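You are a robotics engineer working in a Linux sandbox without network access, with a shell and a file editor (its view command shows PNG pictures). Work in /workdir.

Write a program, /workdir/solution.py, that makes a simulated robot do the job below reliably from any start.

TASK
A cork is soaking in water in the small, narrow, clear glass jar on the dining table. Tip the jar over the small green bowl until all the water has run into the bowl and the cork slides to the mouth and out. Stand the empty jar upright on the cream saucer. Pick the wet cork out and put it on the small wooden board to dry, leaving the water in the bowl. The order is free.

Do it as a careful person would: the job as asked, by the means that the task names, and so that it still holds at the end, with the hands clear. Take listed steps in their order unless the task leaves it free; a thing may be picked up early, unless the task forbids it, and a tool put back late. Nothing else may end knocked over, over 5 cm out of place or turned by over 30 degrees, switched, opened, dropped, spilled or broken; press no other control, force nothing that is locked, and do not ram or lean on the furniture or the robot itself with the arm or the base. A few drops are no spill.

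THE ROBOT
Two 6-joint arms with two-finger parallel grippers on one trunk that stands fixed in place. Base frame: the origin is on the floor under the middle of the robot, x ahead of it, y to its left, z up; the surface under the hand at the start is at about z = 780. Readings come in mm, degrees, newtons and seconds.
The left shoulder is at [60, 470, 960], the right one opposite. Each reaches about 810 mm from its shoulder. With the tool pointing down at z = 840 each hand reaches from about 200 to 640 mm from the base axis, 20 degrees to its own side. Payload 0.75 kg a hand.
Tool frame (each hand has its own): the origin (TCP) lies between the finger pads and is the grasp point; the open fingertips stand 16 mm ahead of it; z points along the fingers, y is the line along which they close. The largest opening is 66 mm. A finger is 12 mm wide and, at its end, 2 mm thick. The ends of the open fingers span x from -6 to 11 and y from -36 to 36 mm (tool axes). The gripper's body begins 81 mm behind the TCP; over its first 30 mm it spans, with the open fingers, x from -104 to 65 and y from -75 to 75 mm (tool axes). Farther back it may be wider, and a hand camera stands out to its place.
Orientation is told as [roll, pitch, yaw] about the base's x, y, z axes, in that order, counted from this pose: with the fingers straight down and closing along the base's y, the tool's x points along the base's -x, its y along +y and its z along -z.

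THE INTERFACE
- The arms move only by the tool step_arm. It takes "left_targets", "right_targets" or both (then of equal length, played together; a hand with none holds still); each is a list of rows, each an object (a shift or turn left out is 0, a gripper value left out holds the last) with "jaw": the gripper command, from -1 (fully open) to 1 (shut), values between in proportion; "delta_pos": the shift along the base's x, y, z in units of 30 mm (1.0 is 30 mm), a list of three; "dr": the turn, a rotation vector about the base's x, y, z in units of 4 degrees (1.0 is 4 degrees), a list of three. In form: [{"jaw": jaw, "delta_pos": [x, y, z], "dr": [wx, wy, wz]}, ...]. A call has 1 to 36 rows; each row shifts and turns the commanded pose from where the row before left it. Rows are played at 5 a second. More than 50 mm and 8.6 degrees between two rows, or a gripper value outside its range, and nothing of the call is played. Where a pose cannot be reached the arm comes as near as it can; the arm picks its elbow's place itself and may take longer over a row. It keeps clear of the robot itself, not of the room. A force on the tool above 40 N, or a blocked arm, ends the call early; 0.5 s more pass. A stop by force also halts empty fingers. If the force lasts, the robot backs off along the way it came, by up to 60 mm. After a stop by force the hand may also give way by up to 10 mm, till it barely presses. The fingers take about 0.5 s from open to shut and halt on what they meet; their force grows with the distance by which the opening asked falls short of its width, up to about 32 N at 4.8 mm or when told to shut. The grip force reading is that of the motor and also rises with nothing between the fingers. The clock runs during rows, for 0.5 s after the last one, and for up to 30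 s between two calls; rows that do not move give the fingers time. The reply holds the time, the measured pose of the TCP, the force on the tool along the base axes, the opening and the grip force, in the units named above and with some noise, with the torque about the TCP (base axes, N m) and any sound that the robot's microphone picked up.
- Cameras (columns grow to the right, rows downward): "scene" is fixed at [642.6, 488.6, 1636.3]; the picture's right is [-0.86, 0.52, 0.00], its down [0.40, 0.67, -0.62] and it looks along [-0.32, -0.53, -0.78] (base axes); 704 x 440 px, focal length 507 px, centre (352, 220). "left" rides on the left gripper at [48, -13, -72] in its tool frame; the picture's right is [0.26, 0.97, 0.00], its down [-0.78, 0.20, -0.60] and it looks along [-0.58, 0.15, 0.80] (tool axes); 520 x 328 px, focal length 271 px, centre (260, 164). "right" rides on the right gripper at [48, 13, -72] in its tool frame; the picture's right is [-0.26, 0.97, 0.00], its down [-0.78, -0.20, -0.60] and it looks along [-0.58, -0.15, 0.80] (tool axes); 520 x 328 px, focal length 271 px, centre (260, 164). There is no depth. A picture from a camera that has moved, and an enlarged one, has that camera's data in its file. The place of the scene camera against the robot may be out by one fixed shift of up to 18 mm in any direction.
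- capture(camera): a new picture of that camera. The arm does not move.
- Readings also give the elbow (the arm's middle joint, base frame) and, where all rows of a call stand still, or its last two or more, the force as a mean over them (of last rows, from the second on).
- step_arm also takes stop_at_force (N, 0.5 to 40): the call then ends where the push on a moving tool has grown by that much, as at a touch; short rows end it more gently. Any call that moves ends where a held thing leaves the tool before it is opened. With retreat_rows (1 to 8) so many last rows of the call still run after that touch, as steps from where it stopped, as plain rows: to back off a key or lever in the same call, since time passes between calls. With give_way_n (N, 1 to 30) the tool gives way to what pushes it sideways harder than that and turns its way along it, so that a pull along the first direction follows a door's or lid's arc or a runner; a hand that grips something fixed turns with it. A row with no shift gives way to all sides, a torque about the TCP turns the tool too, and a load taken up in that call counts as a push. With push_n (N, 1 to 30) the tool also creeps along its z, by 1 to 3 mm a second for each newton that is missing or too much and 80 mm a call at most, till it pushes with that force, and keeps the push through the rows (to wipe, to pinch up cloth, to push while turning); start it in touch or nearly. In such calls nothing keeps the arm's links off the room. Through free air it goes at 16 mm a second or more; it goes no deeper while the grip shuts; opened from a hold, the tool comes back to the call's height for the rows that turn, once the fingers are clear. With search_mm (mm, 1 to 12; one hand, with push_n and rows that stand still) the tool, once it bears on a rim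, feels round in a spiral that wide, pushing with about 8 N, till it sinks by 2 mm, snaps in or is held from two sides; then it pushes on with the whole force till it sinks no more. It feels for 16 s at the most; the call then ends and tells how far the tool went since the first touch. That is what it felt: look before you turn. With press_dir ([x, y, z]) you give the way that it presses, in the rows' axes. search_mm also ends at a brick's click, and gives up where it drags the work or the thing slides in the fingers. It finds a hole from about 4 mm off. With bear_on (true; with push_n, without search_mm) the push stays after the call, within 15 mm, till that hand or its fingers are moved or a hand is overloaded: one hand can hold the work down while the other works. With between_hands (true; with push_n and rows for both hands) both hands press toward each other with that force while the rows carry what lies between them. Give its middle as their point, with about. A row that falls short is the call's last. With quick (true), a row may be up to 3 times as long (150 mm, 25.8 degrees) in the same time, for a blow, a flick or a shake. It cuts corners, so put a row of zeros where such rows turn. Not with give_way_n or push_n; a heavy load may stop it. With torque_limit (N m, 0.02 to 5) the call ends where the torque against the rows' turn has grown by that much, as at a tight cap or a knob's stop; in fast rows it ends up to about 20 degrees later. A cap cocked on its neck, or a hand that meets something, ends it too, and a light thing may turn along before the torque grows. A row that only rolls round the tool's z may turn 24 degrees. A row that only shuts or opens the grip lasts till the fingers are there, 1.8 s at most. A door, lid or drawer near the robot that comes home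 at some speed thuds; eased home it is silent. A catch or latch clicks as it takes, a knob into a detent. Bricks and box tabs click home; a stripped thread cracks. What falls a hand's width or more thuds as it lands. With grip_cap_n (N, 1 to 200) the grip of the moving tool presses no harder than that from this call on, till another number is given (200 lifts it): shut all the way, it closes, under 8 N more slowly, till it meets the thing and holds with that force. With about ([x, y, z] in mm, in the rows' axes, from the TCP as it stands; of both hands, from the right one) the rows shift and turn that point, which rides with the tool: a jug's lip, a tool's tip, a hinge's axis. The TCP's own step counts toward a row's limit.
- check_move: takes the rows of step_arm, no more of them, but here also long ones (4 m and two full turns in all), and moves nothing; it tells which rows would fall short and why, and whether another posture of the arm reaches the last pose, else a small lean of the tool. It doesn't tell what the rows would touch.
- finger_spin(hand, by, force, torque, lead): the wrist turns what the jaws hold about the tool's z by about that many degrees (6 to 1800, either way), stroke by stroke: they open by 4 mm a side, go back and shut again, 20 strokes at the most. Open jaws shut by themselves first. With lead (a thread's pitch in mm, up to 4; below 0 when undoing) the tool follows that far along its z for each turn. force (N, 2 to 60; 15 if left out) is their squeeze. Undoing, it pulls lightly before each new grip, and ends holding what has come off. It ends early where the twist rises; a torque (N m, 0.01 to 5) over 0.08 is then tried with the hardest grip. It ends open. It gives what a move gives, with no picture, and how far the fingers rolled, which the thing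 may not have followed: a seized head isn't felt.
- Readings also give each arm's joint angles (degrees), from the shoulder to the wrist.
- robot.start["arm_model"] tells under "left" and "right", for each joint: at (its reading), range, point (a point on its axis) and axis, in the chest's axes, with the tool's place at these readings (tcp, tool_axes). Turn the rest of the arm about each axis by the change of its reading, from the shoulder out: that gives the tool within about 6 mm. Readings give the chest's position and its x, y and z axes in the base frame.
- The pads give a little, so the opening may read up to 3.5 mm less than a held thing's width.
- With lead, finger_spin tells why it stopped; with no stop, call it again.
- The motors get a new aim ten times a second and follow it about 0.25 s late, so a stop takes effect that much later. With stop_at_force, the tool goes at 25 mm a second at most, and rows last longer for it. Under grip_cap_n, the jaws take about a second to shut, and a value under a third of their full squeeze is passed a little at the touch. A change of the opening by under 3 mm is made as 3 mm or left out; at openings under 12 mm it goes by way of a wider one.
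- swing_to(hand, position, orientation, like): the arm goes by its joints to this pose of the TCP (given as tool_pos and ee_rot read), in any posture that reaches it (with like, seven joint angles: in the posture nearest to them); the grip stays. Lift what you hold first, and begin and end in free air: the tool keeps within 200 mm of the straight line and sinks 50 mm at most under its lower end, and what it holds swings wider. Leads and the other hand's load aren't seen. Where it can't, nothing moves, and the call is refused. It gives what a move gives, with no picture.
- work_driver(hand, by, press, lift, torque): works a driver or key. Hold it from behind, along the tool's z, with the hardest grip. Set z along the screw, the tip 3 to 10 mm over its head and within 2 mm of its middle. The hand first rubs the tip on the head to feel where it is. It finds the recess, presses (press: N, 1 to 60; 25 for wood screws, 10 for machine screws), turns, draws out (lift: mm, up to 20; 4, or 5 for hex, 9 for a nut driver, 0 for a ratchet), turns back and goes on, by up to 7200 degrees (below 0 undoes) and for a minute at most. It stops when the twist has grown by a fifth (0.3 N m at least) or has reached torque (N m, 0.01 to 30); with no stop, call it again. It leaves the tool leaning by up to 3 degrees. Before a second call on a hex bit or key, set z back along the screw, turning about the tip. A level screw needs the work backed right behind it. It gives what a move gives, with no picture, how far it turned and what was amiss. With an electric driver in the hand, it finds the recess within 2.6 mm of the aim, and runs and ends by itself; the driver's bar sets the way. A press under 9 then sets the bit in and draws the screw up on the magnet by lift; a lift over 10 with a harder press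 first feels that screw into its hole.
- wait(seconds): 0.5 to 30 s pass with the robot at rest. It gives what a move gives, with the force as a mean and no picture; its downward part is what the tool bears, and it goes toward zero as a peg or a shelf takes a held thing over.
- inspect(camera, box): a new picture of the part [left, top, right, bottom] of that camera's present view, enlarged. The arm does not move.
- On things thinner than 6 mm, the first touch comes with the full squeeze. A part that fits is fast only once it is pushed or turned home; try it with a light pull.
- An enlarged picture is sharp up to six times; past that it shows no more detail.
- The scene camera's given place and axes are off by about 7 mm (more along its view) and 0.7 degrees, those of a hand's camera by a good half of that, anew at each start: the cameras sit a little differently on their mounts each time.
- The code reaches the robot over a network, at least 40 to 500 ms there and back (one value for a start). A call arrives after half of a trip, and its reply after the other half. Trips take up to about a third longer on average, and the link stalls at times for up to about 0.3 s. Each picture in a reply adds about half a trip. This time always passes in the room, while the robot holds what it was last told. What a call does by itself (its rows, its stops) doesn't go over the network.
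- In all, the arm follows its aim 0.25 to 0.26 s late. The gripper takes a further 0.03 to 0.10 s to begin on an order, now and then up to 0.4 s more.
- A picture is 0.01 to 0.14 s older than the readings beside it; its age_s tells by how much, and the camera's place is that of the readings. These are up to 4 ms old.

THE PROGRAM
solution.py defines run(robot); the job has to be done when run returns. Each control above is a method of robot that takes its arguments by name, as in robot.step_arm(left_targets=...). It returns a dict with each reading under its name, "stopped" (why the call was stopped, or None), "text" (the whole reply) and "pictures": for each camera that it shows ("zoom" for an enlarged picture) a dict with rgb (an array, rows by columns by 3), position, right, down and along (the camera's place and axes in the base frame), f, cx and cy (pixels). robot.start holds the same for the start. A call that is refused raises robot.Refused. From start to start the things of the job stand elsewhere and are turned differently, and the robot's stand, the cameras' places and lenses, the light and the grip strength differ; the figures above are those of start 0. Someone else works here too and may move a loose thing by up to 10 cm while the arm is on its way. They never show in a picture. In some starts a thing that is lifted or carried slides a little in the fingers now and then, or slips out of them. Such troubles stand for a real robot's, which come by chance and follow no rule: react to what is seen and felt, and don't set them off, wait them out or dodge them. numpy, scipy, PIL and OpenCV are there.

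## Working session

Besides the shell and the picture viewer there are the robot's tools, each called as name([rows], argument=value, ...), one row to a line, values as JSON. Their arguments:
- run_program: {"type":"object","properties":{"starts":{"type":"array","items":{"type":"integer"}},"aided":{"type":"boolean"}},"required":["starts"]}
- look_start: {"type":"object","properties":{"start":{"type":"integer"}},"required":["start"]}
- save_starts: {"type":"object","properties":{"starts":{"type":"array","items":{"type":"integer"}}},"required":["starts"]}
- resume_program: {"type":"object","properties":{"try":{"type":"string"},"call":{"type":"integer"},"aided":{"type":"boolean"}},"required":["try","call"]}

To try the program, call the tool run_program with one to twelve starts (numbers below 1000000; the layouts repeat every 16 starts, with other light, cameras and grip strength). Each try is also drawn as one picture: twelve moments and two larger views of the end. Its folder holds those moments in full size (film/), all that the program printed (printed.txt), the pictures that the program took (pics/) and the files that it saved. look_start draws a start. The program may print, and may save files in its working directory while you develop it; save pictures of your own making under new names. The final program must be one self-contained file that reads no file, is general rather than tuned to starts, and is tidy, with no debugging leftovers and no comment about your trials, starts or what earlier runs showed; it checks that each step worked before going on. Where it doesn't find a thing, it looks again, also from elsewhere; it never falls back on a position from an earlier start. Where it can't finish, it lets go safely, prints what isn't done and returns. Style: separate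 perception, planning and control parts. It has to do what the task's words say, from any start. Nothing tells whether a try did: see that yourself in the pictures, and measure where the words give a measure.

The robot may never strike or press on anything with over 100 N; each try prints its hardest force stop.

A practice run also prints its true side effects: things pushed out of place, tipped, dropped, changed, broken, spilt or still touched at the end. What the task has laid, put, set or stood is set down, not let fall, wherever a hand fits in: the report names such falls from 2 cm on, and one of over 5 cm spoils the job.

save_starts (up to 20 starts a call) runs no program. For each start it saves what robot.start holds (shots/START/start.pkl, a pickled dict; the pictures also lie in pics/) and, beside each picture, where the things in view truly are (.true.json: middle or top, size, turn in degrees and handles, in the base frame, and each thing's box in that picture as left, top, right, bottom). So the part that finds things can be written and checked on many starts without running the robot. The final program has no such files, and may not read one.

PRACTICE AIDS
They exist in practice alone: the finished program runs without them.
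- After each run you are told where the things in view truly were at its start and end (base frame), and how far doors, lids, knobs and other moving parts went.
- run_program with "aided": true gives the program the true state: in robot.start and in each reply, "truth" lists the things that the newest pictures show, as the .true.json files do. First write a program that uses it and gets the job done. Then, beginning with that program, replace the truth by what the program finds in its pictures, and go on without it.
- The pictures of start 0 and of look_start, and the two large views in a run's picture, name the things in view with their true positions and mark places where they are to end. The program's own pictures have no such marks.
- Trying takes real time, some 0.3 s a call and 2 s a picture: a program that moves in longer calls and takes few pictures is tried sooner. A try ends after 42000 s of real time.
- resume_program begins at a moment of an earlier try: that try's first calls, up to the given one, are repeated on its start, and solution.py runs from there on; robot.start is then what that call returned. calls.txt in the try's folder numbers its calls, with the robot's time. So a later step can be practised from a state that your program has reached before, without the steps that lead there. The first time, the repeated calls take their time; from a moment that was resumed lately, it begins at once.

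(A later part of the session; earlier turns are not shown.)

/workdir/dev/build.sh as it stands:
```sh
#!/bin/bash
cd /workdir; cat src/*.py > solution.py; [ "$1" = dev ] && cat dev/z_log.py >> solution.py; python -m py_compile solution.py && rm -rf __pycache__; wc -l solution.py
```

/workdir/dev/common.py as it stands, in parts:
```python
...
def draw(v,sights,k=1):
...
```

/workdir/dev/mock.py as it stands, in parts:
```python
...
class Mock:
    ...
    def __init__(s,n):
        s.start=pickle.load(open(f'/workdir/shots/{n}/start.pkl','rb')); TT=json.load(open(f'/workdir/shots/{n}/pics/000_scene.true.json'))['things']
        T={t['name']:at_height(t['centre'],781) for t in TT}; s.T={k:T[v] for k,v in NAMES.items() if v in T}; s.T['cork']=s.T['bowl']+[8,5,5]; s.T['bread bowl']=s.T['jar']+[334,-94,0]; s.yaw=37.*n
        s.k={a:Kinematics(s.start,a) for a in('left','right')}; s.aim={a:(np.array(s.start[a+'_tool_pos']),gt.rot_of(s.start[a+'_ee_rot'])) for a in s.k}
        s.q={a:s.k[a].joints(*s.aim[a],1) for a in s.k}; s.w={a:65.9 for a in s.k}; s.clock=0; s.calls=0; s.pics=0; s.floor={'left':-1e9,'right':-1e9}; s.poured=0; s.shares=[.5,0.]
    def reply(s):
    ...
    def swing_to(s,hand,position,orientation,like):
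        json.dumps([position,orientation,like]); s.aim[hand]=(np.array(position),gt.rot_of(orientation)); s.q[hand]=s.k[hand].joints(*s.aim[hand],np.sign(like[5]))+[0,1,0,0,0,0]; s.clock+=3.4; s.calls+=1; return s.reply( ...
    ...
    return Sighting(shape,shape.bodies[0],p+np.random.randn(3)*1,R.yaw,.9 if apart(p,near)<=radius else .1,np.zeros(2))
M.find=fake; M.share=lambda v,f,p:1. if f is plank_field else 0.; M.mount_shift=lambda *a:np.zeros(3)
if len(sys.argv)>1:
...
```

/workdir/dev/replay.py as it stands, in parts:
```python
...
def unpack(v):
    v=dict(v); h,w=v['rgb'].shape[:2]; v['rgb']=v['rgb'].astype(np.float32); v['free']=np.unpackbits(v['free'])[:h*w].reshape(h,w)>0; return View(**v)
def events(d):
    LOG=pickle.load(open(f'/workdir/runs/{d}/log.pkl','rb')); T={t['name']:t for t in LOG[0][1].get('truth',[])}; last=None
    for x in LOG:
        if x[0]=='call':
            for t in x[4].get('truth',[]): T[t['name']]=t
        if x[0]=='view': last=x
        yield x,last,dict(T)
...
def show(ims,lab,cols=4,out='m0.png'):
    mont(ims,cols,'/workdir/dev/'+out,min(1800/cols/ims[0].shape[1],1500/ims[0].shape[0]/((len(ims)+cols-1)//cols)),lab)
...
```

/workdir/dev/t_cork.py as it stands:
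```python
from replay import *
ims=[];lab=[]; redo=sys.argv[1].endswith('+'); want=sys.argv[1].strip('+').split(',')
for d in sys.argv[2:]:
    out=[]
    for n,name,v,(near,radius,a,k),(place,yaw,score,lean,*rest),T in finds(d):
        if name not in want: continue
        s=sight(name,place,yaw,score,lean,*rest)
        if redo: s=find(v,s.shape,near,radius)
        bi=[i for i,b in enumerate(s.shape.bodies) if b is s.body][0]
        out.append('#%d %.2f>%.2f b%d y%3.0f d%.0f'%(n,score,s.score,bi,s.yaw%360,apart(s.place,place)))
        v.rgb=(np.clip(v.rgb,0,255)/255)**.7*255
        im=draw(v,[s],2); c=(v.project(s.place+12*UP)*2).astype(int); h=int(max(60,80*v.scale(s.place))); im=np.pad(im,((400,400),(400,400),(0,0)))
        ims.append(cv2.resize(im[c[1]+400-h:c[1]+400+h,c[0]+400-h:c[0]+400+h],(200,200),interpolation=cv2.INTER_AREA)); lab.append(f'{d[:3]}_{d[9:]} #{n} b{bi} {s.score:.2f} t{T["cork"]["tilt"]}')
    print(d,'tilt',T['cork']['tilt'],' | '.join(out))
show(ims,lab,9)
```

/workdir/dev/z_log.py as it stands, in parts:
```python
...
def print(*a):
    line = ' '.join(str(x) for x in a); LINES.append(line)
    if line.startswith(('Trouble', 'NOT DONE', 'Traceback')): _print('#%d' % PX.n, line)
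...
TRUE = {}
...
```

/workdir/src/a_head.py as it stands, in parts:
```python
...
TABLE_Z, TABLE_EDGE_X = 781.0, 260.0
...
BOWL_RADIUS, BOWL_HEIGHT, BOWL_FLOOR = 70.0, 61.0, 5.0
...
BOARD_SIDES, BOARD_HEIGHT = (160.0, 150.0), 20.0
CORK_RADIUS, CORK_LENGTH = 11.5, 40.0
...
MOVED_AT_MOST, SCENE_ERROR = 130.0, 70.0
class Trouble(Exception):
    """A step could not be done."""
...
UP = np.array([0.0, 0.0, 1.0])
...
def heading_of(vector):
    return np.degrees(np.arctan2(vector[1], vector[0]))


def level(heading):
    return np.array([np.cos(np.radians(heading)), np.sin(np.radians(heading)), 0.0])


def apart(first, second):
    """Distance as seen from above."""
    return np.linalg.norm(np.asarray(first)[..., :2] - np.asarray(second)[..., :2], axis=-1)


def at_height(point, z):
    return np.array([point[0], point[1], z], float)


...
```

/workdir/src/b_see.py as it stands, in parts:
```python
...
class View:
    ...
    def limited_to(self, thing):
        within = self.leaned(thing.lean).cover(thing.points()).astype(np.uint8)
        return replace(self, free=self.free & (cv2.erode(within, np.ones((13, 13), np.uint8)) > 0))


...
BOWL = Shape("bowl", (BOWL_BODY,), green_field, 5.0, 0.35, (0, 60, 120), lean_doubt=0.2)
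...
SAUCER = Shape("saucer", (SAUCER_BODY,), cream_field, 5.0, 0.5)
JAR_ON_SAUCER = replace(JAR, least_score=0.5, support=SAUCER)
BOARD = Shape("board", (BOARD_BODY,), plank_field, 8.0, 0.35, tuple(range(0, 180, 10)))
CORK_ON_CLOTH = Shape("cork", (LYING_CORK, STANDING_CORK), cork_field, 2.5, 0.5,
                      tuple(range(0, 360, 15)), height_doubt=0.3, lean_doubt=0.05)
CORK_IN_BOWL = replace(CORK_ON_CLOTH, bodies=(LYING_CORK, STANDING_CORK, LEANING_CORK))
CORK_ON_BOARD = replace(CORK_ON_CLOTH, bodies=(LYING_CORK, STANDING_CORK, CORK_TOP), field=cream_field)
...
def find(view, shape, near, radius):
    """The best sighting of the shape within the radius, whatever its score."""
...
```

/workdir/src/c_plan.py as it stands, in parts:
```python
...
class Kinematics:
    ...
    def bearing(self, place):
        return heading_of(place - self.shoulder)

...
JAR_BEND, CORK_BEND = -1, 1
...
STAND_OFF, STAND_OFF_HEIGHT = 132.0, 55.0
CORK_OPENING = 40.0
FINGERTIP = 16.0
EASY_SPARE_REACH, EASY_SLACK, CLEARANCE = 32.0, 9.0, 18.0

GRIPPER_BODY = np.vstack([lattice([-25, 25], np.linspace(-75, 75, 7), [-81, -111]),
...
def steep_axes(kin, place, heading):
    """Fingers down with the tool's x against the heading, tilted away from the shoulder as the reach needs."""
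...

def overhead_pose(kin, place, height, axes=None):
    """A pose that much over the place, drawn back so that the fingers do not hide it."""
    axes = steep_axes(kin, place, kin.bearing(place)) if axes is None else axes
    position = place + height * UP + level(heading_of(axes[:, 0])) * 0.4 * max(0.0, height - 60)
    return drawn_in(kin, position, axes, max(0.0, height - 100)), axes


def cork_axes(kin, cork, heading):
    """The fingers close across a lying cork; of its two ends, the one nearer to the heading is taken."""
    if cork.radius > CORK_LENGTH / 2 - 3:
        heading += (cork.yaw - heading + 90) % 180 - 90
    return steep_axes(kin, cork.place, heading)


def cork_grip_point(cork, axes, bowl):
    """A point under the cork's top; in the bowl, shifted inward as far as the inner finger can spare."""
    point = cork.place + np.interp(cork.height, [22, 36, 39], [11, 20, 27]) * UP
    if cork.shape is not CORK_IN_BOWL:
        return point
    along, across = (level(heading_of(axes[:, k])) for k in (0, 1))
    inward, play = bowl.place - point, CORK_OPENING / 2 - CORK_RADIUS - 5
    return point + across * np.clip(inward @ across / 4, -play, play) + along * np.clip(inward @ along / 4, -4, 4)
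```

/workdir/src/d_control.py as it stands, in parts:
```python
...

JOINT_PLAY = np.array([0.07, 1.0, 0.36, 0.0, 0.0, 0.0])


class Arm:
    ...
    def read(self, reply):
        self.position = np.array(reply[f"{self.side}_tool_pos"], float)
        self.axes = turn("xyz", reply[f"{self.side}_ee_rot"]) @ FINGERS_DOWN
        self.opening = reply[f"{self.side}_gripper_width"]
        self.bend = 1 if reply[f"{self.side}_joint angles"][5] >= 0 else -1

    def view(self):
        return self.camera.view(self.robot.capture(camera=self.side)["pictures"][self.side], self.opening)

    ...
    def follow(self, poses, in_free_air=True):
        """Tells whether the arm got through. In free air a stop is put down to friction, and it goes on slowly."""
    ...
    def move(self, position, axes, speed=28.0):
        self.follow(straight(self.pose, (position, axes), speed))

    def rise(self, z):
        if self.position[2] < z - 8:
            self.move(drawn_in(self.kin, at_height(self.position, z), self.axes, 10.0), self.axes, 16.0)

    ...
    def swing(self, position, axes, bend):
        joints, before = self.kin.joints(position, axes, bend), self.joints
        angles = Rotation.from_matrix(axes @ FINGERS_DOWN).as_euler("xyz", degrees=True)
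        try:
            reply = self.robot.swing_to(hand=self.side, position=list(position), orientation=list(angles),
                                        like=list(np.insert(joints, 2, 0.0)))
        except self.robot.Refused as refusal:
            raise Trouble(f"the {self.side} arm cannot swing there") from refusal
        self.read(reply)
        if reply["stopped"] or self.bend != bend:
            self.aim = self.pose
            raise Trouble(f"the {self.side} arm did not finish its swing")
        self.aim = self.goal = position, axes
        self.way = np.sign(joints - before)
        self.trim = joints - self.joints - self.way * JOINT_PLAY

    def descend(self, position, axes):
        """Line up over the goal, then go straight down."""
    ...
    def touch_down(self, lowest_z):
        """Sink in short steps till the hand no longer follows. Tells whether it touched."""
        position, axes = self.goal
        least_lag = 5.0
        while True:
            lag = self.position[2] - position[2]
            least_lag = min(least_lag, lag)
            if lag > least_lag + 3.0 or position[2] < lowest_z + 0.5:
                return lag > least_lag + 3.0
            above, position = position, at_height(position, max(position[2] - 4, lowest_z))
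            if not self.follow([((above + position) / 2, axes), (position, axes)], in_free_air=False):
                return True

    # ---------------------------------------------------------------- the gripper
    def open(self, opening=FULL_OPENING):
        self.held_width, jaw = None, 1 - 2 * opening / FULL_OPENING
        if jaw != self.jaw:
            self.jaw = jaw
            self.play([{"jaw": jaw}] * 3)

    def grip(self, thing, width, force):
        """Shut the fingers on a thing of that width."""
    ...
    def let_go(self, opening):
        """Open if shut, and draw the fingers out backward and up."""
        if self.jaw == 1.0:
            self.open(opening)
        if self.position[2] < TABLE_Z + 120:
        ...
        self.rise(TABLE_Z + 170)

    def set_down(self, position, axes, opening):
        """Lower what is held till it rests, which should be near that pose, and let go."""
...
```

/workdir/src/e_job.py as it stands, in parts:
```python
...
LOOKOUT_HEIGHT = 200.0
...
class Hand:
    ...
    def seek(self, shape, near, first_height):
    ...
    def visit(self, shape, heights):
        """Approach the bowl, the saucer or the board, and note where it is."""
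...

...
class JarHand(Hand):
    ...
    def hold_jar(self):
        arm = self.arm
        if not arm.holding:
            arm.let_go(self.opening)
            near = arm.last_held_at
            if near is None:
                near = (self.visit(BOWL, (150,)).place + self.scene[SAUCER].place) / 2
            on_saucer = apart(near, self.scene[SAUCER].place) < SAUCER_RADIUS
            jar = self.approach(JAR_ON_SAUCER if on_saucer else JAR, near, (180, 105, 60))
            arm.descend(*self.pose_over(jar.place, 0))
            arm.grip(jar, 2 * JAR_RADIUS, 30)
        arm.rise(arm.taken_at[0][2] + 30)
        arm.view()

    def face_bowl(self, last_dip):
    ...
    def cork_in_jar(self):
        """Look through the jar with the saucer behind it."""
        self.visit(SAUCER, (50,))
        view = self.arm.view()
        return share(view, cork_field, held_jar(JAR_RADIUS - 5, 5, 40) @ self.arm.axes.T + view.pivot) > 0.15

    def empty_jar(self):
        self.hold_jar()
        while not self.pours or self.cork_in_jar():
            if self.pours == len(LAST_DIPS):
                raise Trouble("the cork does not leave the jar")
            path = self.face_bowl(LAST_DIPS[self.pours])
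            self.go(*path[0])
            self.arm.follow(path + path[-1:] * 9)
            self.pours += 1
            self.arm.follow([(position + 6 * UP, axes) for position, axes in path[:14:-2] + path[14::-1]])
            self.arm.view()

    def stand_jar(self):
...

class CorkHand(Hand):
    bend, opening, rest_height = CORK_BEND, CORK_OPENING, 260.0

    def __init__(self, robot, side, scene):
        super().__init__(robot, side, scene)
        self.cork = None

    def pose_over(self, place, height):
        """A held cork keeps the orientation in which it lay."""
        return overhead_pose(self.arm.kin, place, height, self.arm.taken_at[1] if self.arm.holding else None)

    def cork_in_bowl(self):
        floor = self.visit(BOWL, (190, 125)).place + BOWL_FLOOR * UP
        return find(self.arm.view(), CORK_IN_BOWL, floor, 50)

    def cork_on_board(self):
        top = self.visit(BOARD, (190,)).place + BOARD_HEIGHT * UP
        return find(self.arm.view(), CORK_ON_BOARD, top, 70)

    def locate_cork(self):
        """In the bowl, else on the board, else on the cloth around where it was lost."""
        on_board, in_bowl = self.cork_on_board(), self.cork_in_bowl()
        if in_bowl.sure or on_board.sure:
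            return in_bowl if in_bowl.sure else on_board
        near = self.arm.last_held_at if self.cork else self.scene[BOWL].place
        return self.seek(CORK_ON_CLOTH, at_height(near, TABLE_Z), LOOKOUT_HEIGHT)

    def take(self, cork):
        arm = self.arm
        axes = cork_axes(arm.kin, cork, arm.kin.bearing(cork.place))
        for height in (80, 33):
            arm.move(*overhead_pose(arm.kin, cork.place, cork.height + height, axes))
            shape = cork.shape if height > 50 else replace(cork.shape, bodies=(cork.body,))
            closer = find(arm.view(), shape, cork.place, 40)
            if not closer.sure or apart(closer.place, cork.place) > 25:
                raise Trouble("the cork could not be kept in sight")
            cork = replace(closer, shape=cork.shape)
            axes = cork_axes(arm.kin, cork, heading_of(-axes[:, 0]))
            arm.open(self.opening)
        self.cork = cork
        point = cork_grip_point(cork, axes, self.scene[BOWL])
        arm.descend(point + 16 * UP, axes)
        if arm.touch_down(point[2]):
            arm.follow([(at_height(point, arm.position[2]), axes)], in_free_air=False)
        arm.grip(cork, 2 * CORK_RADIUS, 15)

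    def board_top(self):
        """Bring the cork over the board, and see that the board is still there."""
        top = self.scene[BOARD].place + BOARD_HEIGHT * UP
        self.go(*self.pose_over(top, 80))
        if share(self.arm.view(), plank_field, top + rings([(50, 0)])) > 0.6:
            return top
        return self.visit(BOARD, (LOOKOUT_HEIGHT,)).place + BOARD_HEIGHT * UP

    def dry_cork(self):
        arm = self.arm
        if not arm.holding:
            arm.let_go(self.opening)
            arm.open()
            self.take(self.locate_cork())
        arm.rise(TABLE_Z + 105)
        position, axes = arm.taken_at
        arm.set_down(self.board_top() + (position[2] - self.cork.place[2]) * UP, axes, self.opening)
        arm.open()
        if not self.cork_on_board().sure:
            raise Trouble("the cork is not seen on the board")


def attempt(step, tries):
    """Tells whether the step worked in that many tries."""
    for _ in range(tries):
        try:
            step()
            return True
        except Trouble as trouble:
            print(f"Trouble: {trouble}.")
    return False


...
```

View /workdir/dev/m0.png

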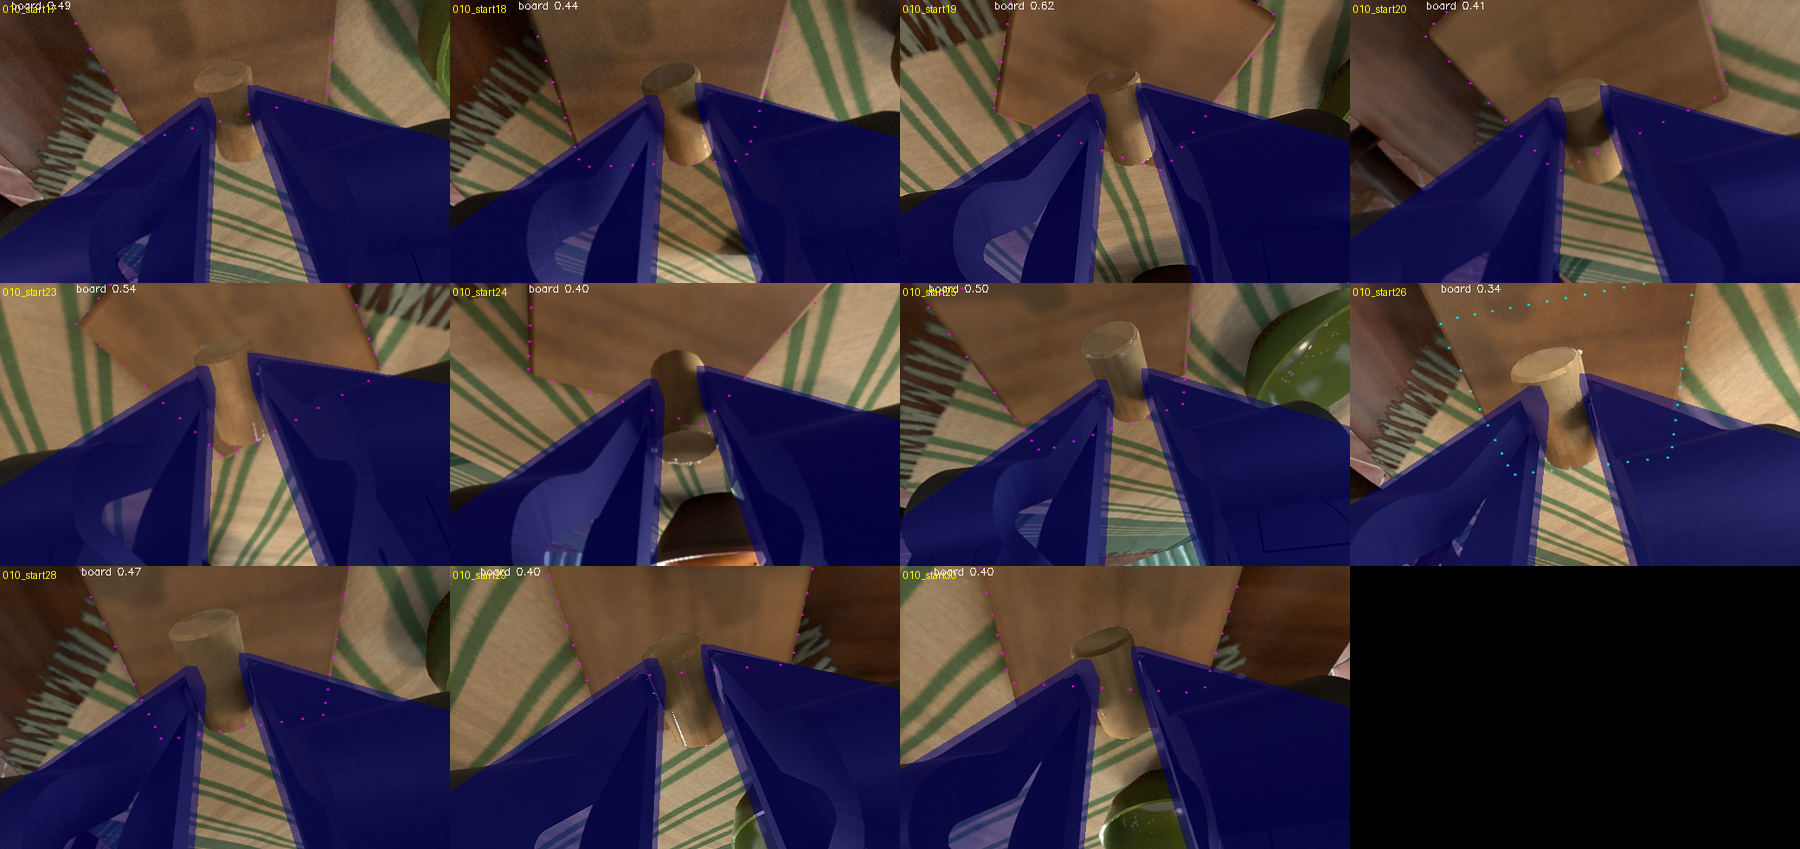

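```bash
cd /workdir; python - <<'EOF'
def sub(p, a, b):
    s=open(p).read(); assert s.count(a)==1,(p,a,s.count(a)); open(p,'w').write(s.replace(a,b))
# control
p='src/d_control.py'
sub(p,'''        self.opening = reply[f"{self.side}_gripper_width"]
''','''        self.opening = reply[f"{self.side}_gripper_width"]
        self.push = reply[f"{self.side}_wrist_force"][2]
''')
sub(p,'''        """Sink in short steps till the hand no longer follows. Tells whether it touched."""
        position, axes = self.goal
        least_lag = 5.0
        while True:
            lag = self.position[2] - position[2]
            least_lag = min(least_lag, lag)
            if lag > least_lag + 3.0 or position[2] < lowest_z + 0.5:
                return lag > least_lag + 3.0
            above, position = position, at_height(position, max(position[2] - 4, lowest_z))
            if not self.follow([((above + position) / 2, axes), (position, axes)], in_free_air=False):
                return True
''','''        """Sink in short steps till the hand lags and pushes back, then ease off. Tells whether it touched.

        The arm gives by about 1 mm for each newton, so the two signs can be added.
        """
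        position, axes = self.goal
        lags, pushes = [min(self.position[2] - position[2], 3.0)], [self.push]
        while position[2] > lowest_z + 0.5:
            above, position = position, at_height(position, max(position[2] - 4, lowest_z))
            through = self.follow([((above + position) / 2, axes), (position, axes)], in_free_air=False)
            lag = self.position[2] - position[2]
            if not through or lag - min(lags) + self.push - np.median(pushes) > TOUCH:
                self.follow([(at_height(position, self.position[2]), axes)], in_free_air=False)
                return True
            lags.append(lag)
            pushes.append(self.push)
        return False
''')
sub(p,'''JOINT_PLAY = np.array([0.07, 1.0, 0.36, 0.0, 0.0, 0.0])
''','''JOINT_PLAY = np.array([0.07, 1.0, 0.36, 0.0, 0.0, 0.0])
TOUCH = 5.5
''')
sub(p,'''        try:
            reply = self.robot.swing_to(hand=self.side, position=list(position), orientation=list(angles),
                                        like=list(np.insert(joints, 2, 0.0)))
        except self.robot.Refused as refusal:
            raise Trouble(f"the {self.side} arm cannot swing there") from refusal
''','''        try:
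            reply = self.robot.swing_to(hand=self.side, position=list(position), orientation=list(angles),
                                        like=list(np.insert(joints, 2, 0.0)))
        except self.robot.Refused as refusal:
            raise Trouble(f"the {self.side} arm cannot swing there ({refusal})") from refusal
''')
# planning
p='src/c_plan.py'
sub(p,'''    point = cork.place + np.interp(cork.height, [22, 36, 39], [11, 20, 27]) * UP
''','''    point = cork.place + CORK_GRIP_HEIGHT * UP
''')
sub(p,'''    """A point under the cork's top; in the bowl, shifted inward as far as the inner finger can spare."""''',
'''    """The fingertips stay just clear of the ground; in the bowl they shift inward as far as the inner one can spare."""''')
sub(p,'''CORK_OPENING = 40.0
FINGERTIP = 16.0
''','''FINGERTIP = 16.0
CORK_OPENING, CORK_GRIP_HEIGHT = 40.0, FINGERTIP + 5.5
''')
sub(p,'''def overhead_pose(kin, place, height, axes=None):
    """A pose that much over the place, drawn back so that the fingers do not hide it."""
    axes = steep_axes(kin, place, kin.bearing(place)) if axes is None else axes
    position = place + height * UP + level(heading_of(axes[:, 0])) * 0.4 * max(0.0, height - 60)
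''','''def overhead_pose(kin, place, height, axes=None, least_back=0.0):
    """A pose that much over the place, drawn back so that the fingers do not hide it."""
    axes = steep_axes(kin, place, kin.bearing(place)) if axes is None else axes
    position = place + height * UP + level(heading_of(axes[:, 0])) * max(least_back, 0.4 * (height - 60))
''')
# job
p='src/e_job.py'
sub(p,'''        arm.rise(arm.taken_at[0][2] + 30)
        arm.view()
''','''        arm.rise(arm.taken_at[0][2] + 30)
''')
sub(p,'''path[14::-1]])
            self.arm.view()
''','''path[14::-1]])
''')
sub(p,"view.pivot) > 0.15","view.pivot) > 0.18")
s=open(p).read(); a=s.index('class CorkHand'); b=s.index('def attempt')
s=s[:a]+'''class CorkHand(Hand):
    bend, opening, rest_height = CORK_BEND, CORK_OPENING, 260.0

    def __init__(self, robot, side, scene):
        super().__init__(robot, side, scene)
        self.grip_height = None

    def pose_over(self, place, height):
        """A held cork keeps the orientation in which it lay, and is carried low: look from farther back."""
        if self.arm.holding:
            return overhead_pose(self.arm.kin, place, height, self.arm.taken_at[1], 70.0)
        return overhead_pose(self.arm.kin, place, height)

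    def cork_in_bowl(self):
        """Glare on the water may hide the cork, so a second look is taken from another side."""
        arm = self.arm
        floor = at_height(self.visit(BOWL, (190, 125)).place, TABLE_Z + BOWL_FLOOR)
        cork = find(arm.view(), CORK_IN_BOWL, floor, 50)
        if not cork.sure:
            axes = steep_axes(arm.kin, floor, arm.kin.bearing(floor) - 60)
            arm.move(*overhead_pose(arm.kin, floor, 120, axes))
            cork = find(arm.view(), CORK_IN_BOWL, floor, 50)
        return cork

    def cork_on_board(self):
        board = self.visit(BOARD, (190,))
        top = at_height(board.place, TABLE_Z + BOARD_HEIGHT)
        return find(self.arm.view().limited_to(board), CORK_ON_BOARD, top, 70)

    def locate_cork(self):
        """In the bowl, else on the board, else on the cloth around where it was lost."""
        on_board, in_bowl = self.cork_on_board(), self.cork_in_bowl()
        if in_bowl.sure or on_board.sure:
            return in_bowl if in_bowl.sure else on_board
        near = self.scene[BOWL].place if self.arm.last_held_at is None else self.arm.last_held_at
        return self.seek(CORK_ON_CLOTH, at_height(near, TABLE_Z), LOOKOUT_HEIGHT)

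    def take(self, cork):
        arm = self.arm
        axes = cork_axes(arm.kin, cork, arm.kin.bearing(cork.place))
        for height in (80, 33):
            arm.move(*overhead_pose(arm.kin, cork.place, cork.height + height, axes))
            shape = cork.shape if height > 50 else replace(cork.shape, bodies=(cork.body,))
            closer = find(arm.view(), shape, cork.place, 40)
            if not closer.sure or apart(closer.place, cork.place) > 25:
                raise Trouble("the cork could not be kept in sight")
            cork = replace(closer, shape=cork.shape)
            axes = cork_axes(arm.kin, cork, heading_of(-axes[:, 0]))
            arm.open(self.opening)
        point = cork_grip_point(cork, axes, self.scene[BOWL])
        arm.descend(point + 16 * UP, axes)
        if arm.touch_down(point[2]):
            arm.open(2 * CORK_RADIUS + 6)
            arm.touch_down(point[2])
        arm.grip(cork, 2 * CORK_RADIUS, 15)
        self.grip_height = arm.position[2] - cork.place[2]

    def dry_cork(self):
        arm = self.arm
        if not arm.holding:
            arm.let_go(self.opening)
            arm.open()
            self.take(self.locate_cork())
        arm.rise(TABLE_Z + 105)
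        top = at_height(self.visit(BOARD, (100,)).place, TABLE_Z + BOARD_HEIGHT)
        arm.set_down(top + self.grip_height * UP, arm.taken_at[1], self.opening)
        arm.open()
        if not self.cork_on_board().sure:
            raise Trouble("the cork is not seen on the board")


'''+s[b:]
open(p,'w').write(s)
EOF
cd dev; python t_cork.py CORK_IN_BOWL+ $(ls ../runs | grep ^010) | cut -c1-250
cat > t_cloth.py <<'EOF'
from replay import *
ims=[];lab=[]
for d in sys.argv[1:]:
    out=[]
    for x,last,T in events(d):
        if x[0]=='view' and x[2]=='right' and not x[6] and x[4][0][2]>950:
            v=unpack(x[3]); 
            if out and np.linalg.norm(x[4][0]-prev)<3: continue
            prev=x[4][0]; near=at_height(x[4][0]-50*level(heading_of(x[4][1][:,0])),TABLE_Z)
            s=find(v,CORK_ON_CLOTH,near,MOVED_AT_MOST); c=T['cork']['centre']
            out.append('#%d %.2f%s'%(x[1],s.score,' TRUE' if apart(s.place,c)<30 else ''))
            if s.score>.45 and apart(s.place,c)>=30: ims.append(draw(v,[s])); lab.append(f'{d} #{x[1]}')
    print(d,' | '.join(out),flush=True)
if ims: show(ims[:20],lab[:20],4,'m1.png')
EOF
python t_cloth.py $(ls ../runs | grep ^010)
```

```text
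010_start17 tilt 90 #48 0.75>0.93 b2 y349 d3 | #50 0.79>0.91 b0 y178 d1 | #53 0.76>0.97 b0 y178 d1
010_start18 tilt 90 #49 0.85>0.91 b2 y196 d1 | #51 0.83>0.91 b2 y 13 d1 | #54 0.64>0.83 b0 y 14 d4
010_start19 tilt 90 #78 0.86>0.97 b2 y 45 d2 | #80 0.88>0.96 b2 y 46 d0 | #83 0.86>0.97 b0 y225 d1
010_start20 tilt 90 #52 0.82>0.93 b2 y177 d2 | #54 0.82>0.96 b0 y168 d2 | #57 0.83>0.98 b0 y348 d3
010_start22 tilt 180 #100 0.49>0.68 b1 y  3 d1 | #132 0.49>0.75 b1 y  5 d2
010_start23 tilt 90 #51 0.89>0.79 b2 y242 d1 | #53 0.90>0.79 b0 y243 d2 | #56 0.84>0.86 b0 y 64 d3
010_start24 tilt 180 #141 0.85>0.83 b1 y356 d3 | #143 0.87>0.93 b1 y360 d4 | #146 0.76>0.90 b1 y 29 d2
010_start25 tilt 90 #51 0.84>0.90 b0 y183 d0 | #53 0.88>0.94 b2 y  5 d3 | #56 0.88>0.91 b0 y  3 d2
010_start26 tilt 90 #49 0.84>0.89 b2 y194 d1 | #51 0.79>0.93 b0 y192 d0 | #54 0.76>0.93 b0 y190 d1
010_start28 tilt 90 #50 0.82>0.92 b2 y 12 d0 | #52 0.93>0.92 b2 y 14 d2 | #55 0.91>0.94 b0 y196 d2
010_start29 tilt 90 #48 0.78>0.87 b2 y275 d4 | #50 0.77>0.90 b2 y101 d1 | #53 0.74>0.90 b2 y281 d1
010_start30 tilt 90 #50 0.65>0.97 b0 y115 d1 | #52 0.66>0.90 b0 y115 d3 | #55 0.60>0.90 b2 y293 d1
010_start17 #42 0.42 | #45 0.73 TRUE | #75 0.43
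010_start18 #43 0.40 | #46 0.86 TRUE | #78 0.39
010_start19 #72 0.39 | #75 0.80 TRUE | #106 0.33
010_start20 #46 0.40 | #49 0.65 TRUE | #81 0.36
010_start22 #94 0.36 | #97 0.75 TRUE | #103 0.77 TRUE | #105 0.28 | #107 0.31 | #126 0.38 | #129 0.74 TRUE
010_start23 #45 0.34 | #48 0.65 TRUE | #79 0.36
010_start24 #135 0.38 | #138 0.85 TRUE | #169 0.39
010_start25 #45 0.43 | #48 0.66 TRUE | #80 0.42
010_start26 #43 0.33 | #46 0.84 TRUE | #80 0.35
010_start28 #44 0.37 | #47 0.72 TRUE | #79 0.40
010_start29 #42 0.35 | #45 0.69 TRUE | #77 0.37
010_start30 #44 0.29 | #47 0.77 TRUE | #78 0.30
```

```bash
cd /workdir; sed -i 's/JAR_ON_SAUCER = replace(JAR, least_score=0.5/JAR_ON_SAUCER = replace(JAR, least_score=0.45/' src/b_see.py; sed -i "s/s.shares=\[.5,0.\]/s.shares=[.5,0.]/; s/M.share=lambda v,f,p:1. if f is plank_field else 0./M.share=lambda v,f,p:0./" dev/mock.py; cd dev; python mock.py 2>&1 | tail -20; cd ..; dev/build.sh dev
```

```text
0 clock 117 calls 60 pics 20
1 clock 115 calls 59 pics 20
2 clock 120 calls 61 pics 20
3 clock 122 calls 61 pics 20
4 clock 119 calls 60 pics 20
5 clock 120 calls 62 pics 20
6 clock 117 calls 61 pics 20
7 clock 119 calls 60 pics 20
8 clock 126 calls 63 pics 20
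9 clock 126 calls 63 pics 20
10 clock 118 calls 61 pics 20
11 clock 119 calls 62 pics 20
12 clock 122 calls 62 pics 20
13 clock 124 calls 61 pics 20
14 clock 121 calls 63 pics 20
15 clock 119 calls 62 pics 20
1164 solution.py
```

run_program(starts=[200,201,202,203,204,205,206,207,208,209,210,211], aided=true)

```text
start 200: the program ran to its end; ended at 89 s after 53 calls; force stops 0; side effects: none; picture: runs/011_start200/film.png
truly, at the start (base frame, mm): glass jar middle [470.0, 70.0, 828.0], turned -90.0 degrees; bowl middle [555.0, -90.0, 812.0], turned -13.0 degrees; saucer middle [470.0, 230.0, 789.0], turned -90.0 degrees; wooden board middle [470.0, -280.0, 791.0], turned -90.0 degrees
truly, at the end (base frame, mm): glass jar middle [477.0, 231.0, 833.0], turned -78.0 degrees; bowl middle [555.0, -90.0, 811.0], turned -13.0 degrees; saucer middle [470.0, 230.0, 789.0], turned -90.0 degrees; cork middle [550.0, -87.0, 798.0], turned 95.0 degrees; wooden board middle [470.0, -280.0, 791.0], turned -90.0 degrees; terracotta bowl middle [804.0, -24.0, 836.0], turned -90.0 degrees; stale round loaf middle [803.0, -24.0, 814.0], turned -90.0 degrees; table cloth middle [796.0, -18.0, 770.0], its own corners [[264.0, 68.0, 596.0], [733.0, -509.0, 557.0], [1381.0, -111.0, 645.0], [855.0, 513.0, 601.0]], 87% lying open; bread loaf middle [816.0, -21.0, 872.0]
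#53 Traceback (most recent call last):
  File "solution.py", line 1162, in run
    try: _run(PX)
         ~~~~^^^^
  File "solution.py", line 1099, in run
    "put the cork on the board": left.pours > 0 and attempt(right.dry_cork, 7),
                                                    ~~~~~~~^^^^^^^^^^^^^^^^^^^
  File "solution.py", line 1085, in attempt
    step()
    ~~~~^^
  File "solution.py", line 1072, in dry_cork
    self.take(self.locate_cork())
    ~~~~~~~~~^^^^^^^^^^^^^^^^^^^^
  File "solution.py", line 1053, in take
    closer = find(arm.view(), shape, cork.place, 40)
  File "solution.py", line 1136, in find
    t = time.process_time(); s = _find(view, shape, near, radius, *a, **k); full = shape if any(v is shape for v in globals().values()) else [v for v in globals().values() if isinstance(v, Shape) and v.field is shape.field and v.name == shape.name][0]; bi = [i for i, b in enumerate(full.bodies) if b is s.body][0]
                                                                                                                                                                                                                                                                  ~~~~~~~~~~~~~~~~~~~~~~~~~~~~~~~~~~~~~~~~~~~~~~~~~~~~~^^^
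IndexError: list index out of range

start 201: the program ran to its end; ended at 124 s after 70 calls; force stops 0; side effects: none; picture: runs/011_start201/film.png
truly, at the start (base frame, mm): glass jar middle [420.0, 120.0, 828.0], turned -90.0 degrees; bowl middle [504.0, -34.0, 812.0], turned -136.0 degrees; saucer middle [420.0, 280.0, 789.0], turned -90.0 degrees; cork middle [420.0, 120.0, 810.0], turned -91.0 degrees; wooden board middle [420.0, -230.0, 791.0], turned -90.0 degrees
truly, at the end (base frame, mm): glass jar middle [419.0, 278.0, 833.0], turned -74.0 degrees; bowl middle [504.0, -34.0, 811.0], turned -136.0 degrees; saucer middle [420.0, 280.0, 789.0], turned -90.0 degrees; cork middle [519.0, -7.0, 806.0], turned -27.0 degrees; wooden board middle [420.0, -230.0, 791.0], turned -90.0 degrees; terracotta bowl middle [754.0, 26.0, 836.0], turned -90.0 degrees; stale round loaf middle [753.0, 26.0, 814.0], turned -90.0 degrees; table cloth middle [746.0, 32.0, 770.0], its own corners [[214.0, 118.0, 596.0], [683.0, -459.0, 557.0], [1331.0, -61.0, 645.0], [805.0, 563.0, 601.0]], 87% lying open; bread loaf middle [766.0, 29.0, 872.0]
#54 Trouble: the cork could not be kept in sight.
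#70 Traceback (most recent call last):
  File "solution.py", line 1162, in run
    try: _run(PX)
         ~~~~^^^^
  File "solution.py", line 1099, in run
    "put the cork on the board": left.pours > 0 and attempt(right.dry_cork, 7),
                                                    ~~~~~~~^^^^^^^^^^^^^^^^^^^
  File "solution.py", line 1085, in attempt
    step()
    ~~~~^^
  File "solution.py", line 1072, in dry_cork
    self.take(self.locate_cork())
    ~~~~~~~~~^^^^^^^^^^^^^^^^^^^^
  File "solution.py", line 1053, in take
    closer = find(arm.view(), shape, cork.place, 40)
  File "solution.py", line 1136, in find
    t = time.process_time(); s = _find(view, shape, near, radius, *a, **k); full = shape if any(v is shape for v in globals().values()) else [v for v in globals().values() if isinstance(v, Shape) and v.field is shape.field and v.name == shape.name][0]; bi = [i for i, b in enumerate(full.bodies) if b is s.body][0]
                                                                                                                                                                                                                                                                  ~~~~~~~~~~~~~~~~~~~~~~~~~~~~~~~~~~~~~~~~~~~~~~~~~~~~~^^^
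IndexError: list index out of range

start 202: the program ran to its end; ended at 94 s after 51 calls; force stops 0; side effects: none; picture: runs/011_start202/film.png
truly, at the start (base frame, mm): glass jar middle [470.0, 70.0, 828.0], turned -90.0 degrees; bowl middle [403.0, -65.0, 812.0], turned 29.0 degrees; saucer middle [470.0, 230.0, 789.0], turned -90.0 degrees; wooden board middle [470.0, -280.0, 791.0], turned -90.0 degrees
truly, at the end (base frame, mm): glass jar middle [475.0, 233.0, 833.0], turned -75.0 degrees; bowl middle [403.0, -65.0, 811.0], turned 29.0 degrees; saucer middle [470.0, 230.0, 789.0], turned -90.0 degrees; cork middle [396.0, -55.0, 798.0], turned 54.0 degrees; wooden board middle [470.0, -280.0, 791.0], turned -90.0 degrees; terracotta bowl middle [804.0, -24.0, 836.0], turned -90.0 degrees; table cloth middle [796.0, -19.0, 770.0], its own corners [[264.0, 68.0, 596.0], [733.0, -509.0, 557.0], [1381.0, -111.0, 645.0], [855.0, 513.0, 601.0]], 87% lying open; stale round loaf middle [803.0, -24.0, 814.0], turned -90.0 degrees; bread loaf middle [816.0, -22.0, 872.0]
#51 Traceback (most recent call last):
  File "solution.py", line 1162, in run
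    try: _run(PX)
         ~~~~^^^^
  File "solution.py", line 1099, in run
    "put the cork on the board": left.pours > 0 and attempt(right.dry_cork, 7),
                                                    ~~~~~~~^^^^^^^^^^^^^^^^^^^
  File "solution.py", line 1085, in attempt
    step()
    ~~~~^^
  File "solution.py", line 1072, in dry_cork
    self.take(self.locate_cork())
    ~~~~~~~~~^^^^^^^^^^^^^^^^^^^^
  File "solution.py", line 1053, in take
    closer = find(arm.view(), shape, cork.place, 40)
  File "solution.py", line 1136, in find
    t = time.process_time(); s = _find(view, shape, near, radius, *a, **k); full = shape if any(v is shape for v in globals().values()) else [v for v in globals().values() if isinstance(v, Shape) and v.field is shape.field and v.name == shape.name][0]; bi = [i for i, b in enumerate(full.bodies) if b is s.body][0]
                                                                                                                                                                                                                                                                  ~~~~~~~~~~~~~~~~~~~~~~~~~~~~~~~~~~~~~~~~~~~~~~~~~~~~~^^^
IndexError: list index out of range

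start 203: the program ran to its end; ended at 134 s after 78 calls; force stops 0; side effects: none; picture: runs/011_start203/film.png
truly, at the start (base frame, mm): glass jar middle [470.0, 70.0, 828.0], turned -90.0 degrees; bowl middle [510.0, -67.0, 812.0], turned 81.0 degrees; saucer middle [470.0, 230.0, 789.0], turned -90.0 degrees; wooden board middle [470.0, -280.0, 791.0], turned -90.0 degrees
truly, at the end (base frame, mm): glass jar middle [470.0, 236.0, 833.0], turned -76.0 degrees; bowl middle [510.0, -70.0, 811.0], turned 79.0 degrees; saucer middle [470.0, 230.0, 789.0], turned -90.0 degrees; cork middle [478.0, -277.0, 813.0], turned -139.0 degrees; wooden board middle [470.0, -280.0, 791.0], turned -90.0 degrees

start 204: the program ran to its end; ended at 90 s after 53 calls; force stops 0; side effects: none; picture: runs/011_start204/film.png
truly, at the start (base frame, mm): glass jar middle [470.0, 20.0, 828.0], turned -90.0 degrees; bowl middle [514.0, -120.0, 812.0], turned 63.0 degrees; saucer middle [470.0, 180.0, 789.0], turned -90.0 degrees; wooden board middle [470.0, -330.0, 791.0], turned -90.0 degrees
truly, at the end (base frame, mm): glass jar middle [466.0, 181.0, 833.0], turned -81.0 degrees; bowl middle [514.0, -120.0, 811.0], turned 63.0 degrees; saucer middle [470.0, 180.0, 789.0], turned -90.0 degrees; cork middle [515.0, -101.0, 797.0], turned -92.0 degrees; wooden board middle [470.0, -330.0, 791.0], turned -90.0 degrees; terracotta bowl middle [804.0, -74.0, 836.0], turned -90.0 degrees; stale round loaf middle [803.0, -74.0, 814.0], turned -90.0 degrees; table cloth middle [796.0, -69.0, 770.0], its own corners [[264.0, 18.0, 596.0], [733.0, -559.0, 557.0], [1381.0, -161.0, 645.0], [855.0, 463.0, 601.0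]], 87% lying open; bread loaf middle [816.0, -72.0, 872.0]
#53 Traceback (most recent call last):
  File "solution.py", line 1162, in run
    try: _run(PX)
         ~~~~^^^^
  File "solution.py", line 1099, in run
    "put the cork on the board": left.pours > 0 and attempt(right.dry_cork, 7),
                                                    ~~~~~~~^^^^^^^^^^^^^^^^^^^
  File "solution.py", line 1085, in attempt
    step()
    ~~~~^^
  File "solution.py", line 1072, in dry_cork
    self.take(self.locate_cork())
    ~~~~~~~~~^^^^^^^^^^^^^^^^^^^^
  File "solution.py", line 1053, in take
    closer = find(arm.view(), shape, cork.place, 40)
  File "solution.py", line 1136, in find
    t = time.process_time(); s = _find(view, shape, near, radius, *a, **k); full = shape if any(v is shape for v in globals().values()) else [v for v in globals().values() if isinstance(v, Shape) and v.field is shape.field and v.name == shape.name][0]; bi = [i for i, b in enumerate(full.bodies) if b is s.body][0]
                                                                                                                                                                                                                                                                  ~~~~~~~~~~~~~~~~~~~~~~~~~~~~~~~~~~~~~~~~~~~~~~~~~~~~~^^^
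IndexError: list index out of range

start 205: the program ran to its end; ended at 88 s after 52 calls; force stops 0; side effects: none; picture: runs/011_start205/film.png
truly, at the start (base frame, mm): glass jar middle [470.0, 20.0, 828.0], turned -90.0 degrees; bowl middle [367.0, -140.0, 812.0], turned 160.0 degrees; saucer middle [470.0, 180.0, 789.0], turned -90.0 degrees; wooden board middle [470.0, -330.0, 791.0], turned -90.0 degrees
truly, at the end (base frame, mm): glass jar middle [470.0, 185.0, 833.0], turned -77.0 degrees; bowl middle [367.0, -140.0, 811.0], turned 160.0 degrees; saucer middle [470.0, 180.0, 789.0], turned -90.0 degrees; cork middle [379.0, -138.0, 798.0], turned 57.0 degrees; wooden board middle [470.0, -330.0, 791.0], turned -90.0 degrees; terracotta bowl middle [804.0, -74.0, 836.0], turned -90.0 degrees; table cloth middle [796.0, -68.0, 770.0], its own corners [[264.0, 18.0, 596.0], [733.0, -559.0, 557.0], [1381.0, -161.0, 645.0], [855.0, 463.0, 601.0]], 87% lying open; stale round loaf middle [803.0, -74.0, 814.0], turned -90.0 degrees
#52 Traceback (most recent call last):
  File "solution.py", line 1162, in run
    try: _run(PX)
         ~~~~^^^^
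  File "solution.py", line 1099, in run
    "put the cork on the board": left.pours > 0 and attempt(right.dry_cork, 7),
                                                    ~~~~~~~^^^^^^^^^^^^^^^^^^^
  File "solution.py", line 1085, in attempt
    step()
    ~~~~^^
  File "solution.py", line 1072, in dry_cork
    self.take(self.locate_cork())
    ~~~~~~~~~^^^^^^^^^^^^^^^^^^^^
  File "solution.py", line 1053, in take
    closer = find(arm.view(), shape, cork.place, 40)
  File "solution.py", line 1136, in find
    t = time.process_time(); s = _find(view, shape, near, radius, *a, **k); full = shape if any(v is shape for v in globals().values()) else [v for v in globals().values() if isinstance(v, Shape) and v.field is shape.field and v.name == shape.name][0]; bi = [i for i, b in enumerate(full.bodies) if b is s.body][0]
                                                                                                                                                                                                                                                                  ~~~~~~~~~~~~~~~~~~~~~~~~~~~~~~~~~~~~~~~~~~~~~~~~~~~~~^^^
IndexError: list index out of range

start 206: the program ran to its end; ended at 129 s after 79 calls; force stops 0; side effects: none; picture: runs/011_start206/film.png
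truly, at the start (base frame, mm): glass jar middle [470.0, 20.0, 828.0], turned -90.0 degrees; bowl middle [404.0, -142.0, 811.0], turned 74.0 degrees; saucer middle [470.0, 180.0, 789.0], turned -90.0 degrees; wooden board middle [470.0, -330.0, 791.0], turned -90.0 degrees
truly, at the end (base frame, mm): glass jar middle [473.0, 186.0, 833.0], turned -79.0 degrees; bowl middle [404.0, -142.0, 811.0], turned 74.0 degrees; saucer middle [470.0, 180.0, 789.0], turned -90.0 degrees; cork middle [476.0, -338.0, 821.0], turned -15.0 degrees; wooden board middle [469.0, -331.0, 791.0], turned -90.0 degrees

start 207: the program ran to its end; ended at 123 s after 78 calls; force stops 0; side effects: none; picture: runs/011_start207/film.png
truly, at the start (base frame, mm): glass jar middle [520.0, 20.0, 828.0], turned -90.0 degrees; bowl middle [446.0, -130.0, 811.0], turned -119.0 degrees; saucer middle [520.0, 180.0, 789.0], turned -90.0 degrees; wooden board middle [520.0, -330.0, 791.0], turned -90.0 degrees
truly, at the end (base frame, mm): glass jar middle [522.0, 186.0, 833.0], turned -78.0 degrees; bowl middle [436.0, -135.0, 811.0], turned -117.0 degrees; saucer middle [520.0, 180.0, 789.0], turned -90.0 degrees; cork middle [494.0, -326.0, 812.0], turned -97.0 degrees; wooden board middle [520.0, -330.0, 791.0], turned -90.0 degrees

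start 208: the program ran to its end; ended at 181 s after 108 calls; force stops 0; side effects: none; picture: runs/011_start208/film.png
truly, at the start (base frame, mm): glass jar middle [470.0, 70.0, 828.0], turned -90.0 degrees; bowl middle [402.0, -70.0, 811.0], turned -136.0 degrees; saucer middle [470.0, 230.0, 789.0], turned -90.0 degrees; wooden board middle [470.0, -280.0, 791.0], turned -90.0 degrees
truly, at the end (base frame, mm): glass jar middle [472.0, 233.0, 833.0], turned -76.0 degrees; bowl middle [402.0, -70.0, 811.0], turned -136.0 degrees; saucer middle [470.0, 230.0, 789.0], turned -90.0 degrees; cork middle [471.0, -284.0, 813.0], turned 65.0 degrees; wooden board middle [471.0, -279.0, 791.0], turned -90.0 degrees
#63 Trouble: the right hand missed its grip.

start 209: the program ran to its end; ended at 87 s after 51 calls; force stops 0; side effects: none; picture: runs/011_start209/film.png
truly, at the start (base frame, mm): glass jar middle [420.0, 120.0, 828.0], turned -90.0 degrees; bowl middle [418.0, -43.0, 812.0], turned -122.0 degrees; saucer middle [420.0, 280.0, 789.0], turned -90.0 degrees; cork middle [420.0, 120.0, 811.0], turned -88.0 degrees; wooden board middle [420.0, -230.0, 791.0], turned -90.0 degrees
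truly, at the end (base frame, mm): glass jar middle [417.0, 280.0, 833.0], turned -76.0 degrees; bowl middle [418.0, -43.0, 811.0], turned -122.0 degrees; saucer middle [420.0, 280.0, 789.0], turned -90.0 degrees; cork middle [429.0, -39.0, 798.0], turned -76.0 degrees; wooden board middle [420.0, -230.0, 791.0], turned -90.0 degrees; terracotta bowl middle [754.0, 26.0, 836.0], turned -90.0 degrees; stale round loaf middle [753.0, 26.0, 814.0], turned -90.0 degrees; table cloth middle [746.0, 31.0, 770.0], its own corners [[214.0, 118.0, 596.0], [683.0, -459.0, 557.0], [1331.0, -61.0, 645.0], [805.0, 563.0, 601.0]], 87% lying open; bread loaf middle [766.0, 28.0, 872.0]
#51 Traceback (most recent call last):
  File "solution.py", line 1162, in run
    try: _run(PX)
         ~~~~^^^^
  File "solution.py", line 1099, in run
    "put the cork on the board": left.pours > 0 and attempt(right.dry_cork, 7),
                                                    ~~~~~~~^^^^^^^^^^^^^^^^^^^
  File "solution.py", line 1085, in attempt
    step()
    ~~~~^^
  File "solution.py", line 1072, in dry_cork
    self.take(self.locate_cork())
    ~~~~~~~~~^^^^^^^^^^^^^^^^^^^^
  File "solution.py", line 1053, in take
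    closer = find(arm.view(), shape, cork.place, 40)
  File "solution.py", line 1136, in find
    t = time.process_time(); s = _find(view, shape, near, radius, *a, **k); full = shape if any(v is shape for v in globals().values()) else [v for v in globals().values() if isinstance(v, Shape) and v.field is shape.field and v.name == shape.name][0]; bi = [i for i, b in enumerate(full.bodies) if b is s.body][0]
                                                                                                                                                                                                                                                                  ~~~~~~~~~~~~~~~~~~~~~~~~~~~~~~~~~~~~~~~~~~~~~~~~~~~~~^^^
IndexError: list index out of range

start 210: the program ran to its end; ended at 90 s after 52 calls; force stops 0; side effects: none; picture: runs/011_start210/film.png
truly, at the start (base frame, mm): glass jar middle [470.0, 120.0, 828.0], turned -90.0 degrees; bowl middle [434.0, -22.0, 812.0], turned -152.0 degrees; saucer middle [470.0, 280.0, 789.0], turned -90.0 degrees; wooden board middle [470.0, -230.0, 791.0], turned -90.0 degrees
truly, at the end (base frame, mm): glass jar middle [472.0, 285.0, 833.0], turned -72.0 degrees; bowl middle [434.0, -22.0, 811.0], turned -152.0 degrees; saucer middle [469.0, 280.0, 789.0], turned -90.0 degrees; cork middle [440.0, -15.0, 797.0], turned -151.0 degrees; wooden board middle [470.0, -230.0, 791.0], turned -90.0 degrees; terracotta bowl middle [804.0, 26.0, 836.0], turned -90.0 degrees; stale round loaf middle [803.0, 26.0, 814.0], turned -90.0 degrees; table cloth middle [796.0, 31.0, 770.0], its own corners [[264.0, 118.0, 596.0], [733.0, -459.0, 557.0], [1381.0, -61.0, 645.0], [855.0, 563.0,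 601.0]], 87% lying open; bread loaf middle [816.0, 28.0, 872.0]
#52 Traceback (most recent call last):
  File "solution.py", line 1162, in run
    try: _run(PX)
         ~~~~^^^^
  File "solution.py", line 1099, in run
    "put the cork on the board": left.pours > 0 and attempt(right.dry_cork, 7),
                                                    ~~~~~~~^^^^^^^^^^^^^^^^^^^
  File "solution.py", line 1085, in attempt
    step()
    ~~~~^^
  File "solution.py", line 1072, in dry_cork
    self.take(self.locate_cork())
    ~~~~~~~~~^^^^^^^^^^^^^^^^^^^^
  File "solution.py", line 1053, in take
    closer = find(arm.view(), shape, cork.place, 40)
  File "solution.py", line 1136, in find
    t = time.process_time(); s = _find(view, shape, near, radius, *a, **k); full = shape if any(v is shape for v in globals().values()) else [v for v in globals().values() if isinstance(v, Shape) and v.field is shape.field and v.name == shape.name][0]; bi = [i for i, b in enumerate(full.bodies) if b is s.body][0]
                                                                                                                                                                                                                                                                  ~~~~~~~~~~~~~~~~~~~~~~~~~~~~~~~~~~~~~~~~~~~~~~~~~~~~~^^^
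IndexError: list index out of range

start 211: the program ran to its end; ended at 151 s after 83 calls; force stops 0; side effects: none; picture: runs/011_start211/film.png
truly, at the start (base frame, mm): glass jar middle [470.0, 120.0, 828.0], turned -90.0 degrees; bowl middle [396.0, -33.0, 812.0], turned 0.0 degrees; saucer middle [470.0, 280.0, 789.0], turned -90.0 degrees; wooden board middle [470.0, -230.0, 791.0], turned -90.0 degrees
truly, at the end (base frame, mm): glass jar middle [472.0, 277.0, 833.0], turned -75.0 degrees; bowl middle [397.0, -34.0, 811.0], turned 0.0 degrees; saucer middle [470.0, 280.0, 789.0], turned -90.0 degrees; cork middle [468.0, -219.0, 812.0], turned 163.0 degrees; wooden board middle [469.0, -231.0, 791.0], turned -90.0 degrees
```

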